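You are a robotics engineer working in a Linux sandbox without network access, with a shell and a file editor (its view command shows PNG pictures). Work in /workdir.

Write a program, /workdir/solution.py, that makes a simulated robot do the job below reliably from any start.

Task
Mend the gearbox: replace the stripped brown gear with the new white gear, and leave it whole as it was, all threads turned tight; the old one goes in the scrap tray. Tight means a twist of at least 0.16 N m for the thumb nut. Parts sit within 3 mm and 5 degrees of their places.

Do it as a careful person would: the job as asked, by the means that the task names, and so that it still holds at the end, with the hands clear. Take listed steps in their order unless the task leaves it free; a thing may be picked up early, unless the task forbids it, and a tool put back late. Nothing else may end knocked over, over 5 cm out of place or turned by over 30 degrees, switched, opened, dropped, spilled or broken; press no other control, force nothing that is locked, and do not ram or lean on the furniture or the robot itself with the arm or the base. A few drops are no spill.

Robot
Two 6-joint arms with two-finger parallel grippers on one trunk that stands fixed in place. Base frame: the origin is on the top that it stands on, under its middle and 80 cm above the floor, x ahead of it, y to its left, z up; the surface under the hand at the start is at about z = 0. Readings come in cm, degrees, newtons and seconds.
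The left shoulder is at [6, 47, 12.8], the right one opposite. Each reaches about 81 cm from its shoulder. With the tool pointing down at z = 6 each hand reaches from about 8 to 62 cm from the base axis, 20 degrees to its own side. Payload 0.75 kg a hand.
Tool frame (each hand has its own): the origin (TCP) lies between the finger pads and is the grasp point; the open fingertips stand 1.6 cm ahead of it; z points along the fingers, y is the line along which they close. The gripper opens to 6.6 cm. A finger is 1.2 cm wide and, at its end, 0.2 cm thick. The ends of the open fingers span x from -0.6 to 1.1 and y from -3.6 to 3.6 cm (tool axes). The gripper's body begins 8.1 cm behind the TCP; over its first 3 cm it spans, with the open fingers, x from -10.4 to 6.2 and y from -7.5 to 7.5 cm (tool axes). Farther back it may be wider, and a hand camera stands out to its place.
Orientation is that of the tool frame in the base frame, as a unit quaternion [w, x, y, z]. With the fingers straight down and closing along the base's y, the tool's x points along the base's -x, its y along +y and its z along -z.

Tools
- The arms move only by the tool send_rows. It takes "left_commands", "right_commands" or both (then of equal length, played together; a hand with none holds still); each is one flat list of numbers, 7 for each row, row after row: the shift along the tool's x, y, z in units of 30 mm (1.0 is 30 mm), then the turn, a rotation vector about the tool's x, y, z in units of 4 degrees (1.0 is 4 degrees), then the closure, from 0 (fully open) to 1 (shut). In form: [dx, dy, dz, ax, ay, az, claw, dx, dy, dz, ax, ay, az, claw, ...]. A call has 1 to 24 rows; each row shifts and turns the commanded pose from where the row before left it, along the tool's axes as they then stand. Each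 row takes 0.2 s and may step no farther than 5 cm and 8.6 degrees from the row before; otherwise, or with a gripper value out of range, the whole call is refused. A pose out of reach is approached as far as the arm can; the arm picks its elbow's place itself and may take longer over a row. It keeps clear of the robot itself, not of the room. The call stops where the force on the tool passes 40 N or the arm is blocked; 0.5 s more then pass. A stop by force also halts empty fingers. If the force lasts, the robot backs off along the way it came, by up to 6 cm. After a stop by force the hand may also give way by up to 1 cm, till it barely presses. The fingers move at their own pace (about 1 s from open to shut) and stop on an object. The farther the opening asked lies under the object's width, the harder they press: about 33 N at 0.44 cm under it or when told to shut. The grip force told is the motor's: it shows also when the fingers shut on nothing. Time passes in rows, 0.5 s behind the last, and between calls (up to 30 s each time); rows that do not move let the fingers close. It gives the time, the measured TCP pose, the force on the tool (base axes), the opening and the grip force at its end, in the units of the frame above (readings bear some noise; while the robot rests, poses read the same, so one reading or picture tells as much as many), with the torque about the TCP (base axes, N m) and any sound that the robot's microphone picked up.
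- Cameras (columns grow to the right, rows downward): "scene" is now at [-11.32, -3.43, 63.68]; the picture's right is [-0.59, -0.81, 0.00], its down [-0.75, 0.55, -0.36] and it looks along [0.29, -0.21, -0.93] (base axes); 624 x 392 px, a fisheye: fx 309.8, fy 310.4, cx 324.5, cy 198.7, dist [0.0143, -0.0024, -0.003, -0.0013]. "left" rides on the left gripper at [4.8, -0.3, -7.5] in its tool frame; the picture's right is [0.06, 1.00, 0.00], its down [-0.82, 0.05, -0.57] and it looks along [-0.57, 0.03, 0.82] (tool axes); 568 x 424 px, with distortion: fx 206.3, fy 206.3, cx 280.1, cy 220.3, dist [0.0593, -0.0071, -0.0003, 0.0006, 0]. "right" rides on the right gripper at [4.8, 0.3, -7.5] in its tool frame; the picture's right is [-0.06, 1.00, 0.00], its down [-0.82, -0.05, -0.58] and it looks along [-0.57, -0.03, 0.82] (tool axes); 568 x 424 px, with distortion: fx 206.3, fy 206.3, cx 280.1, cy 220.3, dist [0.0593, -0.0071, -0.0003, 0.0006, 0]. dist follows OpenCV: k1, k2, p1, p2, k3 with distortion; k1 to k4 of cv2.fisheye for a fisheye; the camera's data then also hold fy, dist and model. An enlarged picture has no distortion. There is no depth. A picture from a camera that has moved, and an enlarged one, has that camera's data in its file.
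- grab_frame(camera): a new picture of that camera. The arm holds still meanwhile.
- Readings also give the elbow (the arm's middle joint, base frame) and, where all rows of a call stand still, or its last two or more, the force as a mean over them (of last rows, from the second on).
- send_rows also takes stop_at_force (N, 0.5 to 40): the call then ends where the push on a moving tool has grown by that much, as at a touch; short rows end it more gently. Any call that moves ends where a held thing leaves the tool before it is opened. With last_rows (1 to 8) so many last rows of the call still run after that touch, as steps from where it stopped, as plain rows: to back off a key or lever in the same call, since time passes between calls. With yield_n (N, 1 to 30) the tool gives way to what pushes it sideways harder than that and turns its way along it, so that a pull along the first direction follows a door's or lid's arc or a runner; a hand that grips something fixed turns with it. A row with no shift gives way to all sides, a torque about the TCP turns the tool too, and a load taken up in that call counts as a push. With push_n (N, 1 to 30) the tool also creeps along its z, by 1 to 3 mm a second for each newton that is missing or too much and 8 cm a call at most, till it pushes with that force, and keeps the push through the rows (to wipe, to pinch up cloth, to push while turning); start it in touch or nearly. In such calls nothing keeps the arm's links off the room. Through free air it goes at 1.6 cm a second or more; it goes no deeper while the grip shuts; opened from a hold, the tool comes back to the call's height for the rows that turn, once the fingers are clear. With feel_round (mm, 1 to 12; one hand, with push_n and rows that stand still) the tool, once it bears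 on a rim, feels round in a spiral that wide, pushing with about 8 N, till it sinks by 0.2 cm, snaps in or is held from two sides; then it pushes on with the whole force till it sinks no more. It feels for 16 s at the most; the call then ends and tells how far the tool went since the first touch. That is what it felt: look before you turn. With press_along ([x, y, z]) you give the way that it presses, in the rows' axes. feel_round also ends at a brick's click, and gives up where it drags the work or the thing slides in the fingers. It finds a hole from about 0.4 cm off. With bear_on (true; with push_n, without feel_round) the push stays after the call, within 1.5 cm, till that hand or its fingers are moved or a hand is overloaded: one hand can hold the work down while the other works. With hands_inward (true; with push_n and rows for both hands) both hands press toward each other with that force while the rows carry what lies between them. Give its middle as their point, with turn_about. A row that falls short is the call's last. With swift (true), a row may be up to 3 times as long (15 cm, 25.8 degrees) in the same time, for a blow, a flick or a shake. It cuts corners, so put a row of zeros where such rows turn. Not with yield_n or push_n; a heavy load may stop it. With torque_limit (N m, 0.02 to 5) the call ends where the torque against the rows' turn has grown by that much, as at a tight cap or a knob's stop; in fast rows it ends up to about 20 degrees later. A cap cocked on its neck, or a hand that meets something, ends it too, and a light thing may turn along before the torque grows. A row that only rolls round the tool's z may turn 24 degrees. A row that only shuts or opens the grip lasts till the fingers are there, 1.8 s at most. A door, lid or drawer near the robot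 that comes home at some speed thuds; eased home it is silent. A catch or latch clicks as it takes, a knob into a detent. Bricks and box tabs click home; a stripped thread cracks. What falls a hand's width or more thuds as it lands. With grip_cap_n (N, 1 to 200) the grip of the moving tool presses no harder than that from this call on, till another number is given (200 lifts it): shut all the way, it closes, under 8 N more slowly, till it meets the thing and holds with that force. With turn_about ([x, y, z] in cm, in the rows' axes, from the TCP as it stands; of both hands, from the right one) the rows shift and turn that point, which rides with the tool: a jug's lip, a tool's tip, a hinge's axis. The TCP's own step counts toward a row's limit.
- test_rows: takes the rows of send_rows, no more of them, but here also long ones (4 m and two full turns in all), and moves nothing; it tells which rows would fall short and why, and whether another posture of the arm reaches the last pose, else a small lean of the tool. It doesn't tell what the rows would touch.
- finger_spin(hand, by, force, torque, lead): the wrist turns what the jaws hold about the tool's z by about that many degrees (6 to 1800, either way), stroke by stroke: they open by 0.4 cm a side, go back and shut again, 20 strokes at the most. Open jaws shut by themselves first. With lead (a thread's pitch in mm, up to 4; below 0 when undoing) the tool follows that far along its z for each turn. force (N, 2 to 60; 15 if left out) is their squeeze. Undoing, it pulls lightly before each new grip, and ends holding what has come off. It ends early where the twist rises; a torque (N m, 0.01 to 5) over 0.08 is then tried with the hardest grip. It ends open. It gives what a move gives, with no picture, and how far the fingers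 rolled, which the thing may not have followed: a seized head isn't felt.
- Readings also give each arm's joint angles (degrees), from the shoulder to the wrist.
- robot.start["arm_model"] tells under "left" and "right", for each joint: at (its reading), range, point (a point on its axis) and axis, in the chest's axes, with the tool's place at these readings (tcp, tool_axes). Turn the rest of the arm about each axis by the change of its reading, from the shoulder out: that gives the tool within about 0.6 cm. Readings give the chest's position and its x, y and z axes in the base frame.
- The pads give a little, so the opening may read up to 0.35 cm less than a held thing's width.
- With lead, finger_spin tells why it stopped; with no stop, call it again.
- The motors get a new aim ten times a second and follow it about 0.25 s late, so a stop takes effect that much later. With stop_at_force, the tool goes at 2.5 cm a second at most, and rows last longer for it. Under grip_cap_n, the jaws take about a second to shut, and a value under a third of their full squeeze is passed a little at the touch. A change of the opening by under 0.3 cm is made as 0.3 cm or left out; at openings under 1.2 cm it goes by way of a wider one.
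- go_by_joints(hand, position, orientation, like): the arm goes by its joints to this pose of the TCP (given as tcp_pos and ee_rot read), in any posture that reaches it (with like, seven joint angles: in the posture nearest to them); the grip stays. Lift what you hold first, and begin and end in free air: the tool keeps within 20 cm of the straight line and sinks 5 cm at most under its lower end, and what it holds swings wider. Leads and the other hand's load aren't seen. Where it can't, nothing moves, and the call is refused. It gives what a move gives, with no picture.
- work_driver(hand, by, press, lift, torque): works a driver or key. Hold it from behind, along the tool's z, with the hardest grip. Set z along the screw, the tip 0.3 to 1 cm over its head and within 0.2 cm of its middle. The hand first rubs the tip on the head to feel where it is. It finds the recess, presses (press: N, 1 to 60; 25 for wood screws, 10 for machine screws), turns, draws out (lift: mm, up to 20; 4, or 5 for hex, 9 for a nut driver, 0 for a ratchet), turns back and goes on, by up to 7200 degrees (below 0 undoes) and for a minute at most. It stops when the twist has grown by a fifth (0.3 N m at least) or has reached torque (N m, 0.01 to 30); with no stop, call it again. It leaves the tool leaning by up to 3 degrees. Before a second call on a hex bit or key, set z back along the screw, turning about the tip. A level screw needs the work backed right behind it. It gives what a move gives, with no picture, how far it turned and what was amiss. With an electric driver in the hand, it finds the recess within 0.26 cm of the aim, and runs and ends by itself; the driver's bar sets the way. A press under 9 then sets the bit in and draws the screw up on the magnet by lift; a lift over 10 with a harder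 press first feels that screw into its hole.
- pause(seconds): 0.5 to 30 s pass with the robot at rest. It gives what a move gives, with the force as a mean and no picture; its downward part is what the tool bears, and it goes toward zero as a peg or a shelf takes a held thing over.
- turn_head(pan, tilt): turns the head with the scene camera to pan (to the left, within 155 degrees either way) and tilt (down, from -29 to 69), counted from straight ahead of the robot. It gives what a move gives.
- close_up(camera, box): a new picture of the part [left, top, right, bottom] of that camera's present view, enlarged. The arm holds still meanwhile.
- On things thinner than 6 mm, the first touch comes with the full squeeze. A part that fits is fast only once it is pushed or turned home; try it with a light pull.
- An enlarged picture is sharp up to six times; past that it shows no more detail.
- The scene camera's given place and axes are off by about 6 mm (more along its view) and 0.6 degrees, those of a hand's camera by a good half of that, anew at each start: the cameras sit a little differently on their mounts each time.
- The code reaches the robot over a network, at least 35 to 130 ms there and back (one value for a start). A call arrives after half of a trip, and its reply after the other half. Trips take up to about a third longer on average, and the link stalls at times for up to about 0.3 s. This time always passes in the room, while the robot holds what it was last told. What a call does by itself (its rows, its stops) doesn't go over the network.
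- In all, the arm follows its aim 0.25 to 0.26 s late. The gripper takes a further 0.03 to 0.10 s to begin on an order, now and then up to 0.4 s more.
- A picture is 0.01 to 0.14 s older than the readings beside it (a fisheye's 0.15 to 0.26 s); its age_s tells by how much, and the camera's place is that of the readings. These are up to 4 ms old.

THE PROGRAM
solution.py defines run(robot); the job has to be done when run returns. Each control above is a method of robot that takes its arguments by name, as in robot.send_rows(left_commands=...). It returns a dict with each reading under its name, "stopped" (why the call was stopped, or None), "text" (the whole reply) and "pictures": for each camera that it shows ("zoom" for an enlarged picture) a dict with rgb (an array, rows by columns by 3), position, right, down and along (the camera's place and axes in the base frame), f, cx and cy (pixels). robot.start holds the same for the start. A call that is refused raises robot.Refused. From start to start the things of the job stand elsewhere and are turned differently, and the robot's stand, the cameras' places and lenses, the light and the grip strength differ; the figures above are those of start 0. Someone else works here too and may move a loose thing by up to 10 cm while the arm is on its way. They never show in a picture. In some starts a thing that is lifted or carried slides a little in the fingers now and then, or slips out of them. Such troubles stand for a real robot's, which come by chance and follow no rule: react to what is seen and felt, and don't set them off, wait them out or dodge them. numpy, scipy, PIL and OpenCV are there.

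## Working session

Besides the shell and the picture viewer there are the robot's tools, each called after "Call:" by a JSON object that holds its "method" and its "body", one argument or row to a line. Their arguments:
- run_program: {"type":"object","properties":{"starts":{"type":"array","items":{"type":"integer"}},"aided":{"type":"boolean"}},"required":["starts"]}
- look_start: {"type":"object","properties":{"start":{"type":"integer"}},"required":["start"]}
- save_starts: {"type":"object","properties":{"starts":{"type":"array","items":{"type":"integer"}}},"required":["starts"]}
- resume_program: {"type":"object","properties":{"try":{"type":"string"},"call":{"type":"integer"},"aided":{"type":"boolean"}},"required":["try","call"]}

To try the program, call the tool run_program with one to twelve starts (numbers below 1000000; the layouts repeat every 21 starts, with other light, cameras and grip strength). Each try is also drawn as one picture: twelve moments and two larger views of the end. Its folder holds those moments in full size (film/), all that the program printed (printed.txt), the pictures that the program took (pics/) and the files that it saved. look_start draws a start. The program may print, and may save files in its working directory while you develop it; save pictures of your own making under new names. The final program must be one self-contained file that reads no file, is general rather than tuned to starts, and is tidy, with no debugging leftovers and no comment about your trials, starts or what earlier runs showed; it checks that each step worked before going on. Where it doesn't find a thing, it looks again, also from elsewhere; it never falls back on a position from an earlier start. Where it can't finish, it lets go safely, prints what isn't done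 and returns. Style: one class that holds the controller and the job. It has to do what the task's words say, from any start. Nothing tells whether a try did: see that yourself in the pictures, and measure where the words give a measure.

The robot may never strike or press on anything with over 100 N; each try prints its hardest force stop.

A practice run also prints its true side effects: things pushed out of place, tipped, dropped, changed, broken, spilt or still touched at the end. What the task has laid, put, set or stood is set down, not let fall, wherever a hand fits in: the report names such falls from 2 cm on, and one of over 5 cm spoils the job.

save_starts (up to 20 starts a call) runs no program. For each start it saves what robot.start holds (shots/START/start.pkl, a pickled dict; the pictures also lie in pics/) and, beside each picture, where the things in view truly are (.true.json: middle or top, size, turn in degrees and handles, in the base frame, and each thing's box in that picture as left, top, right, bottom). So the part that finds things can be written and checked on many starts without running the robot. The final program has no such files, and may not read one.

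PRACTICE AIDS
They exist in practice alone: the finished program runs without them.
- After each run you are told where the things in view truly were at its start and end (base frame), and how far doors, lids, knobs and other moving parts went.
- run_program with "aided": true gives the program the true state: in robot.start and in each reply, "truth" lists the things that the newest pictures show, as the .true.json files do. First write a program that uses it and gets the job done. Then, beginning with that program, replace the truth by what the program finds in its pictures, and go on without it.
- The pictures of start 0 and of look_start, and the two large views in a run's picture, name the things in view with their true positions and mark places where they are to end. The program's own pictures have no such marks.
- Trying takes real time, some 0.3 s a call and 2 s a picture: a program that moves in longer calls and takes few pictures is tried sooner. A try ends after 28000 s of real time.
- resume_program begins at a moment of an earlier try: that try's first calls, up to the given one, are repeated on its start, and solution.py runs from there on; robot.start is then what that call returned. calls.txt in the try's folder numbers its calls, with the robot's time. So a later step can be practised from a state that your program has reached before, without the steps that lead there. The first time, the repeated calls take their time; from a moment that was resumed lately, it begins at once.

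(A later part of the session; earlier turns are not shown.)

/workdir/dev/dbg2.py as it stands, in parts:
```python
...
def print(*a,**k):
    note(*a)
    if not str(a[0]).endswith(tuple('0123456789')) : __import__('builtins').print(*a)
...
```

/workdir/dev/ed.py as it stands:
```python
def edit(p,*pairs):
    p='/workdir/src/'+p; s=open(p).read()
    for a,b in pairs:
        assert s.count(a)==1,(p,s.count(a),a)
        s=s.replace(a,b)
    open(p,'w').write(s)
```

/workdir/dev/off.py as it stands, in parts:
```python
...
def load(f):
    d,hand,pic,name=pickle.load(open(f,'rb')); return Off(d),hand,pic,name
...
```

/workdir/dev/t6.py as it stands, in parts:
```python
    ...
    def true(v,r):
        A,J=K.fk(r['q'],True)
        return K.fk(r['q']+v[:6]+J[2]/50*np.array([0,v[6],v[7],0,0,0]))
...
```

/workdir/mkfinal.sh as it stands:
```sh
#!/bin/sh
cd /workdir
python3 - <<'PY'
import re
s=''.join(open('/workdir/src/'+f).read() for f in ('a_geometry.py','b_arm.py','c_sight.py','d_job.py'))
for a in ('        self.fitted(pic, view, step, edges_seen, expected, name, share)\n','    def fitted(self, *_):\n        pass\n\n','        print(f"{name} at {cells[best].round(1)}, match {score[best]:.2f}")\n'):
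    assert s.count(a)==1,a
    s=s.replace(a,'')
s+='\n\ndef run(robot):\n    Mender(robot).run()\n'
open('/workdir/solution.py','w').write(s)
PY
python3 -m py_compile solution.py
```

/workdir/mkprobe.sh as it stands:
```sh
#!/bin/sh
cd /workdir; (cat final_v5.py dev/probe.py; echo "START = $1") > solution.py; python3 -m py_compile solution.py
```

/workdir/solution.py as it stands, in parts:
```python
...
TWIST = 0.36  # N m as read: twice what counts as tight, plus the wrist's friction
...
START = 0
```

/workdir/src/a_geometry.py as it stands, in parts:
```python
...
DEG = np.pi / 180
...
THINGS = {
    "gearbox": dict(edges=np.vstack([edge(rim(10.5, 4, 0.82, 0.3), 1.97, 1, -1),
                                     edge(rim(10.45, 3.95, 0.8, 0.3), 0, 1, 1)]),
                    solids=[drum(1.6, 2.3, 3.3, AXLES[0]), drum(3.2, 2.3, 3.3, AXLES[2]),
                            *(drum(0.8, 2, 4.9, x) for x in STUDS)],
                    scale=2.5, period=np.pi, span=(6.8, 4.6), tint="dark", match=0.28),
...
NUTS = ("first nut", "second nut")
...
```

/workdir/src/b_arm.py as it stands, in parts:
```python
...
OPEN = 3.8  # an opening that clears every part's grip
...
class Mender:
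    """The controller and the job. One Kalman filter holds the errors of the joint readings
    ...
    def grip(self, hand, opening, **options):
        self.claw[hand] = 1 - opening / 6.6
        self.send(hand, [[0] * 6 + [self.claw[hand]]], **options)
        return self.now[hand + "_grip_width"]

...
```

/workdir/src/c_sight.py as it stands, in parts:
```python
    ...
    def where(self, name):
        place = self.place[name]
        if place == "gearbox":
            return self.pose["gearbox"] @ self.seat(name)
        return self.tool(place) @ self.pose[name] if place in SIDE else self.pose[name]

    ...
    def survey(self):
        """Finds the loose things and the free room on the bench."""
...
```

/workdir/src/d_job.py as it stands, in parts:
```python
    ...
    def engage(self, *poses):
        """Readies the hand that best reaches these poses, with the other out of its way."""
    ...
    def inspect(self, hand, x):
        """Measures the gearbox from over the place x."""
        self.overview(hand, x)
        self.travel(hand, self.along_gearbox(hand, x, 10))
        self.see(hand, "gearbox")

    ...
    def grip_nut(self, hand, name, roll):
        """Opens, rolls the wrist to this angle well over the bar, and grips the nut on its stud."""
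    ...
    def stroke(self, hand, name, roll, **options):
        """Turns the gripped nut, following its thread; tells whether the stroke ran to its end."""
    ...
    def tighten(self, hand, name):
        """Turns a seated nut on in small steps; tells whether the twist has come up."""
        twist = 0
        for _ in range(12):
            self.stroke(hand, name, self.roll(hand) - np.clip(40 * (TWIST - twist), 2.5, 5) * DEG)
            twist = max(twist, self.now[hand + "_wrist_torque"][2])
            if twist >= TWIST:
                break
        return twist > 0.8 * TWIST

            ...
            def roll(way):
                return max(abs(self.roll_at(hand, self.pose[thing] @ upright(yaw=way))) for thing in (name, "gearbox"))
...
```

View /tmp/m251.png

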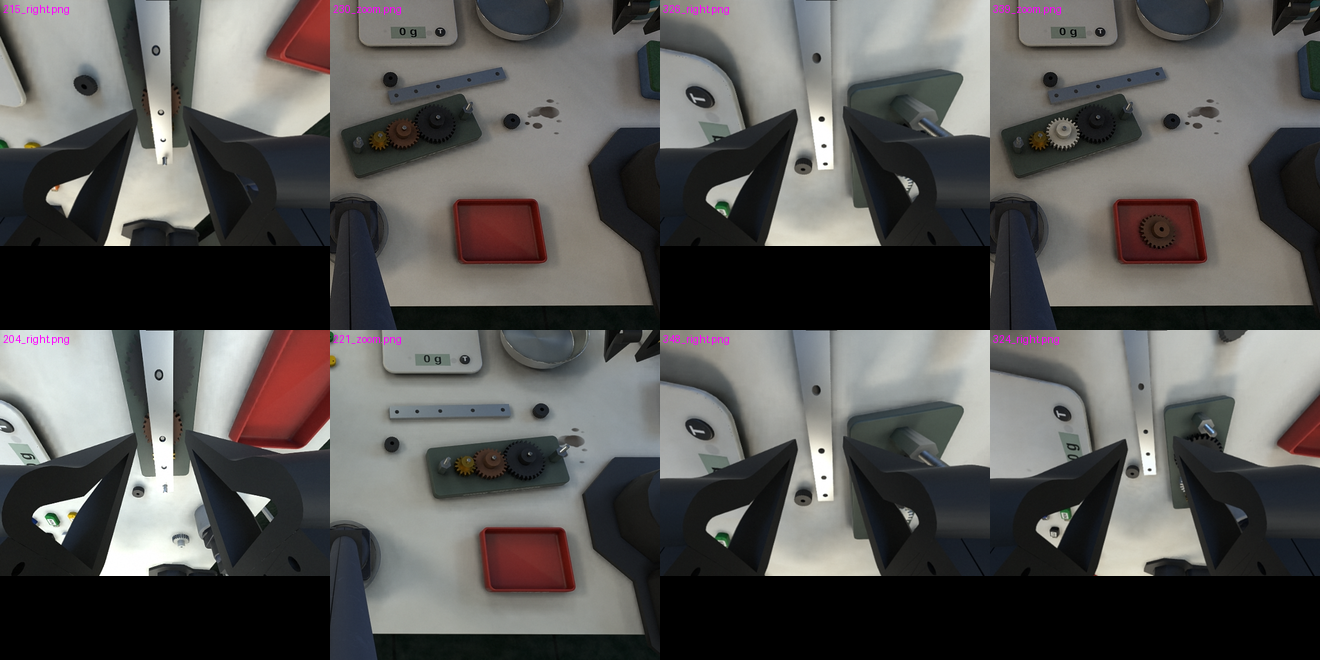

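Call:
{"method": "resume_program", "body": {
  "try": "036_start250",
  "call": 572
}}

```text
start 250: the program ran to its end; ended at 902 s after 89 calls; force stops 0; side effects: none; picture: runs/038_start250/film.png
truly, at the start (base frame, cm): gearbox base middle [18.3, -12.7, 3.4], turned -51.0 degrees; white gear middle [8.6, 7.6, 1.2], turned 146.0 degrees; black output wheel middle [20.7, -15.7, 3.5], turned -51.0 degrees; bearing bar middle [18.3, -12.7, 5.3], turned -51.0 degrees; thumb nut middle [12.8, -5.8, 6.4], turned -51.0 degrees; thumb nut middle [23.8, -19.6, 6.4], turned -51.0 degrees; stripped brown gear middle [17.3, -11.4, 3.5], turned -44.0 degrees; scrap tray top [0.0, -21.0, 0.4], turned -90.0 degrees; spray bottle trigger middle [38.7, -49.1, 22.5], turned to -0.0 degrees (shut 0.0, open 20.0); spray bottle middle [40.0, -52.5, 13.5], turned -70.0 degrees; usb stick middle [34.5, 9.5, 0.4], turned -87.0 degrees; bench scale tare button middle [33.9, -15.5, 1.9], slid to -0.0 (shut 0.0, open 0.2); usb stick middle [40.0, 10.0, 0.4], turned -96.0 degrees; bench scale middle [42.5, -10.0, 0.9], turned -90.0 degrees; usb stick middle [45.5, 10.0, 0.4], turned -82.0 degrees; usb stick middle [34.0, 20.0, 0.4], turned -94.0 degrees
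truly, at the end (base frame, cm): gearbox base middle [18.3, -12.7, 3.4], turned -51.0 degrees; brass pinion middle [14.9, -8.4, 3.5], turned -51.0 degrees; white gear middle [17.3, -11.4, 3.5], turned -118.0 degrees; black output wheel middle [20.7, -15.6, 3.5], turned -51.0 degrees; bearing bar middle [18.3, -12.7, 5.3], turned -51.0 degrees; thumb nut middle [12.7, -5.8, 6.4], turned 84.0 degrees; thumb nut middle [23.8, -19.5, 6.4], turned 112.0 degrees; stripped brown gear middle [0.1, -21.1, 1.6], turned -74.0 degrees; scrap tray top [0.0, -21.0, 0.4], turned -90.0 degrees; bench scale tare button middle [33.9, -15.5, 1.9], slid to -0.0 (shut 0.0, open 0.2); steel parts dish middle [39.0, -29.0, 2.1], turned -90.0 degrees; bench scale middle [42.5, -10.0, 0.9], turned -90.0 degrees; dowel pin middle [36.4, 33.9, 2.9], turned -90.0 degrees; dowel pin middle [36.4, 39.1, 2.9], turned -90.0 degrees; scrap tray middle [0.0, -21.0, 1.3], turned -90.0 degrees; pin stand middle [39.0, 36.5, 0.9], turned -90.0 degrees
truly, parts that move: spray bottle trigger turns from 0 (shut) to 20 (open) degrees: -0 at the start, -0 to -0 on the way, -0 at the end; bench scale tare button slides from 0 (shut) to 2 (open) mm: -0 at the start, -0 to -0 on the way, -0 at the end
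250 first nut right peak 0.36 first4 0.28 line@2deg 0.30 free 0.07 -> net 0.21 / 0.23 | 0.23 0.36 0.30 0.24 0.27 0.21 0.17 0.19 0.17 0.16 0.12 0.14 0.08 0.08
250 second nut right peak 0.32 first4 0.24 line@2deg 0.28 free 0.10 -> net 0.14 / 0.18 | 0.32 0.27 0.25 0.12 0.28 0.17 0.24 0.15 0.08 0.09 0.14 0.10 0.08 0.05
```

Call:
{"method": "resume_program", "body": {
  "try": "036_start255",
  "call": 552
}}

```text
start 255: the program ran to its end; ended at 837 s after 100 calls; force stops 0; side effects: none; picture: runs/039_start255/film.png
truly, at the start (base frame, cm): gearbox base middle [18.6, 5.0, 3.4], turned -71.0 degrees; brass pinion middle [16.8, 10.1, 3.5], turned -71.0 degrees; white gear middle [6.3, 26.6, 1.2], turned 45.0 degrees; black output wheel middle [19.9, 1.4, 3.5], turned -71.0 degrees; bearing bar middle [18.6, 5.0, 5.3], turned -71.0 degrees; thumb nut middle [15.7, 13.3, 6.4], turned -71.0 degrees; thumb nut middle [21.5, -3.4, 6.4], turned -71.0 degrees; stripped brown gear middle [18.1, 6.5, 3.5], turned -63.0 degrees; scrap tray top [0.0, -16.0, 0.4], turned -90.0 degrees; bench scale tare button middle [33.9, -10.5, 1.9], slid to -0.0 (shut 0.0, open 0.2); usb stick middle [34.0, 25.0, 0.4], turned -94.0 degrees; bench scale middle [42.5, -5.0, 0.9], turned -90.0 degrees; usb stick middle [39.5, 24.5, 0.4], turned -85.0 degrees; usb stick middle [34.5, 14.5, 0.4], turned -87.0 degrees; usb stick middle [40.0, 15.0, 0.4], turned -96.0 degrees; usb stick middle [45.0, 25.0, 0.4], turned -102.0 degrees
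truly, at the end (base frame, cm): gearbox base middle [18.6, 4.9, 3.4], turned -71.0 degrees; brass pinion middle [16.9, 10.1, 3.5], turned -71.0 degrees; white gear middle [18.1, 6.5, 3.5], turned 40.0 degrees; black output wheel middle [19.9, 1.3, 3.5], turned -71.0 degrees; bearing bar middle [18.6, 5.0, 5.3], turned -71.0 degrees; thumb nut middle [15.8, 13.3, 6.4], turned -9.0 degrees; thumb nut middle [21.5, -3.4, 6.4], turned 61.0 degrees; stripped brown gear middle [-0.1, -16.1, 1.6], turned 0.0 degrees; scrap tray top [0.0, -16.0, 0.4], turned -90.0 degrees; dowel pin middle [36.4, 38.9, 2.9], turned -90.0 degrees; usb stick middle [34.5, 14.5, 0.4], turned -87.0 degrees; dowel pin middle [36.4, 44.1, 2.9], turned -90.0 degrees; bench scale middle [42.5, -5.0, 0.9], turned -90.0 degrees; usb stick middle [34.0, 25.0, 0.4], turned -94.0 degrees; scrap tray middle [0.0, -16.0, 1.3], turned -90.0 degrees; dowel pin middle [41.6, 38.9, 2.9], turned -90.0 degrees
truly, parts that move: bench scale tare button slides from 0 (shut) to 2 (open) mm: -0 at the start, -0 to -0 on the way, -0 at the end; spray bottle trigger turns from 0 (shut) to 20 (open) degrees: -0 at the start, -0 to -0 on the way, -0 at the end
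255 first nut left peak 0.33 first4 0.21 line@2deg 0.24 free 0.04 -> net 0.17 / 0.20 | 0.20 0.23 0.19 0.21 0.33 0.29 0.24 0.29 0.27 0.20 0.22 0.19 0.07 0.10
255 second nut right peak 0.30 first4 0.27 line@2deg 0.29 free 0.06 -> net 0.21 / 0.23 | 0.30 0.30 0.25 0.22 0.19 0.15 0.17 0.15 0.11 0.10 0.10 0.08 0.08 0.05
```

```bash
cd /workdir && python3 - <<'EOF'
import pickle,glob,json,numpy as np
for f in sorted(glob.glob('runs/02[1-8]*/log.pkl')):
    try: L=pickle.load(open(f,'rb'))
    except Exception as e: print(f,'bad'); continue
    out=[]
    for h in('left','right'):
        g=[r[h+'_grip_force'] for n,k,r in L if h+'_grip_width' in r and 2.1<r[h+'_grip_width']<2.35 and r[h+'_grip_force']>5]
        out.append('%s %.0f'%(h,np.median(g)) if g else '')
    print(f.split('/')[1],*out,end=' | ')
print()
for t in json.load(open('shots/243/pics/000_scene.true.json')):
    if isinstance(t,dict) and ('nut' in t['name'] or 'gearbox' in t['name']): print(t['name'],t.get('centre'),t.get('yaw'))
EOF
cat > dev/probe.py <<'EOF'


def run(robot):
    import pickle
    resumed = dict(robot.start)
    robot.start.clear()
    robot.start.update(pickle.load(open('/workdir/shots/%d/start.pkl' % START, 'rb')))
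    s = Mender(robot)
    s.now.update({k: v for k, v in resumed.items() if k != 'pictures'})
    s.place.update({'white gear': 'gearbox', 'brown gear': 'tray'})
    s.survey()
    def truth(name):
        t = s.now.get('truth', [])
        nut = [x['yaw'] for x in t if 'nut' in x['name'] and np.linalg.norm(x['centre'][:2] - s.where(name)[:2, 3]) < 4]
        box = [x['yaw'] for x in t if 'gearbox' in x['name']]
        return '%.0f/%.0f' % (nut[0] if nut else 999, box[0] if box else 999)
    for name in NUTS:
        hand = s.engage(s.where(name)); s.inspect(hand, THINGS[name]['seat'][0])
        s.grip_nut(hand, name, 100 * DEG); r0 = s.roll(hand)
        print('grip', s.now[hand + '_grip_force'])
        for label, steps in (('on', [-2.5] * 16), ('regrip', []), ('undo', [3] * 16 + [10] * 4)):
            T = []
            if not steps:
                s.grip_nut(hand, name, 0); r0 = s.roll(hand); continue
            for step in steps:
                s.stroke(hand, name, s.roll(hand) + step * DEG)
                T.append('[%s]%.2f' % (truth(name), s.now[hand + '_wrist_torque'][2]))
                if 'crack' in s.now['text']:
                    T.append('CRACK'); break
            print(name, hand, label, ' '.join(T), '.')
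        s.grip(hand, OPEN)
EOF
./mkprobe.sh 243
```

```text
021_start14  right 33 | 021_start15  right 33 | 021_start16  right 33 | 021_start17  right 33 | 021_start19  right 33 | 021_start20  right 30 | 021_start22 left 33 right 33 | 021_start29  right 31 | 021_start30  right 33 | 021_start6 left 33  | 022_start20  right 30 | 022_start41  right 31 | 022_start43 left 32 right 32 | 022_start44 left 33  | 022_start45 left 33 right 33 | 022_start46  right 33 | 022_start47 left 33  | 022_start48 left 33  | 022_start49 left 33  | 022_start50  right 33 | 022_start51  right 33 | 022_start52  right 33 | 024_start101  right 33 | 024_start105  right 33 | 024_start108 left 33 right 33 | 024_start110 left 33  | 027_start108 left 33 right 33 | 027_start210 left 33 right 33 | 027_start212 left 33  | 027_start218  right 32 | 028_start210 left 33 right 33 | 028_start212 left 33 right 33 | 028_start218  right 32 | 
```

Call:
{"method": "resume_program", "body": {
  "try": "032_start243",
  "call": 518,
  "aided": true
}}

```text
start 243: the program ran to its end; ended at 846 s after 127 calls; force stops 0; side effects: none; picture: runs/040_start243/film.png
truly, at the start (base frame, cm): gearbox base middle [22.6, 21.2, 3.4], turned -98.0 degrees; brass pinion middle [23.3, 26.6, 3.5], turned -98.0 degrees; white gear middle [23.3, 1.8, 1.2], turned 152.0 degrees; black output wheel middle [22.1, 17.4, 3.5], turned -98.0 degrees; bearing bar middle [22.6, 21.2, 5.3], turned -98.0 degrees; thumb nut middle [23.8, 29.9, 6.4], turned -98.0 degrees; thumb nut middle [21.4, 12.5, 6.4], turned -98.0 degrees; stripped brown gear middle [22.8, 22.8, 3.5], turned -90.0 degrees; scrap tray top [15.1, -14.2, 0.4], turned 128.0 degrees; bench scale tare button middle [33.9, -10.5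, 1.9], slid to -0.0 (shut 0.0, open 0.2); usb stick middle [34.5, 14.5, 0.4], turned -87.0 degrees; bench scale middle [42.5, -5.0, 0.9], turned -90.0 degrees; usb stick middle [40.0, 15.0, 0.4], turned -96.0 degrees; dowel pin middle [36.4, 38.9, 2.9], turned -90.0 degrees; dowel pin middle [36.4, 44.1, 2.9], turned -90.0 degrees; scrap tray middle [15.1, -14.2, 1.3], turned 128.0 degrees
truly, at the end (base frame, cm): gearbox base middle [22.2, 21.4, 3.4], turned -97.0 degrees; brass pinion middle [22.8, 26.8, 3.5], turned -97.0 degrees; white gear middle [22.4, 23.1, 3.5], turned 121.0 degrees; black output wheel middle [21.7, 17.7, 3.5], turned -97.0 degrees; bearing bar middle [22.1, 21.5, 5.3], turned -97.0 degrees; thumb nut middle [23.2, 30.2, 6.4], turned -157.0 degrees; thumb nut middle [21.2, 12.7, 6.4], turned -94.0 degrees; stripped brown gear middle [15.1, -14.4, 1.6], turned -67.0 degrees; scrap tray top [15.1, -14.2, 0.4], turned 128.0 degrees; usb stick middle [34.5, 14.5, 0.4], turned -87.0 degrees; spray bottle trigger middle [38.7, -44.1, 22.5], turned to -0.0 degrees (shut 0.0, open 20.0); usb stick middle [34.0, 25.0, 0.4], turned -94.0 degrees; usb stick middle [40.0, 15.0, 0.4], turned -96.0 degrees; usb stick middle [39.5, 24.5, 0.4], turned -85.0 degrees; sponge middle [26.0, -47.0, 1.6]; spray bottle middle [40.0, -47.5, 13.5], turned -70.0 degrees
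truly, parts that move: bench scale tare button slides from 0 (shut) to 2 (open) mm: -0 at the start, -0 to -0 on the way, -0 at the end; spray bottle trigger turns from 0 (shut) to 20 (open) degrees: -0 at the start, -0 to -0 on the way, -0 at the end
grip 33.1
first nut left on [128/-96]0.33 [126/-96]0.40 [126/-96]0.40 [126/-95]0.37 [126/-96]0.35 [125/-96]0.32 [125/-96]0.25 [125/-96]0.29 [125/-96]0.20 [124/-96]0.23 [124/-96]0.16 [124/-96]0.21 [124/-96]0.28 [124/-97]0.38 [123/-97]0.41 [121/-97]0.44 .
first nut left undo [121/-97]-0.21 [121/-97]-0.38 [123/-97]-0.37 [126/-97]-0.34 [129/-97]-0.30 [132/-96]-0.29 [135/-96]-0.26 [138/-96]-0.29 [141/-96]-0.19 [144/-96]-0.23 [147/-96]-0.12 [150/-96]-0.13 [153/-96]-0.19 [157/-96]-0.09 [159/-96]-0.13 [162/-96]-0.10 [172/-96]-0.07 [-177/-96]-0.05 [-167/-96]-0.01 [-157/-96]-0.02 .
grip 33.1
second nut left on [-169/-96]0.30 [-170/-96]0.39 [-171/-96]0.37 [-173/-96]0.43 [-174/-97]0.44 [-176/-97]0.44 [-178/-97]0.40 [-179/-97]0.52 [-179/-97]0.44 [-180/-97]0.41 [-180/-97]0.40 [180/-97]0.31 [180/-97]0.30 [180/-97]0.28 [180/-97]0.26 [179/-97]0.27 .
second nut left undo [-179/-97]-0.40 [-176/-97]-0.36 [-173/-97]-0.32 [-170/-97]-0.31 [-167/-97]-0.29 [-164/-97]-0.30 [-161/-97]-0.25 [-158/-97]-0.20 [-155/-97]-0.22 [-152/-97]-0.13 [-149/-97]-0.16 [-147/-97]-0.16 [-143/-97]-0.10 [-141/-97]-0.15 [-137/-97]-0.12 [-134/-97]-0.04 [-124/-97]-0.03 [-114/-97]-0.06 [-104/-97]-0.04 [-94/-97]-0.04 .
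```

```bash
cd /workdir && python3 - <<'EOF'
import sys; sys.path.insert(0,'dev')
from ed import edit
edit('d_job.py',('''        """Turns a seated nut on in small steps; tells whether the twist has come up."""
        twist = 0
        for _ in range(12):
            self.stroke(hand, name, self.roll(hand) - np.clip(40 * (TWIST - twist), 2.5, 5) * DEG)
            twist = max(twist, self.now[hand + "_wrist_torque"][2])
            if twist >= TWIST:
''','''        """Turns a seated nut on in small steps; tells whether the twist, taken as a mean over
        three steps against the readings' noise, has come up."""
        readings, twist = [0, 0], 0
        for _ in range(14):
            self.stroke(hand, name, self.roll(hand) - np.clip(40 * (TWIST - max(readings)), 2.5, 5) * DEG)
            readings.append(self.now[hand + "_wrist_torque"][2])
            twist = max(twist, np.mean(readings[-3:]))
            if twist >= TWIST:
'''))
EOF
./mkfinal.sh && diff final_v5.py solution.py; cp solution.py final_v6.py; grep -n "open(\|pickle\|truth\|workdir" solution.py; awk 'length>125' solution.py | wc -l
```

```text
1095,1099c1095,1101
<         """Turns a seated nut on in small steps; tells whether the twist has come up."""
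<         twist = 0
<         for _ in range(12):
<             self.stroke(hand, name, self.roll(hand) - np.clip(40 * (TWIST - twist), 2.5, 5) * DEG)
<             twist = max(twist, self.now[hand + "_wrist_torque"][2])
---
>         """Turns a seated nut on in small steps; tells whether the twist, taken as a mean over
>         three steps against the readings' noise, has come up."""
>         readings, twist = [0, 0], 0
>         for _ in range(14):
>             self.stroke(hand, name, self.roll(hand) - np.clip(40 * (TWIST - max(readings)), 2.5, 5) * DEG)
>             readings.append(self.now[hand + "_wrist_torque"][2])
>             twist = max(twist, np.mean(readings[-3:]))
0
```

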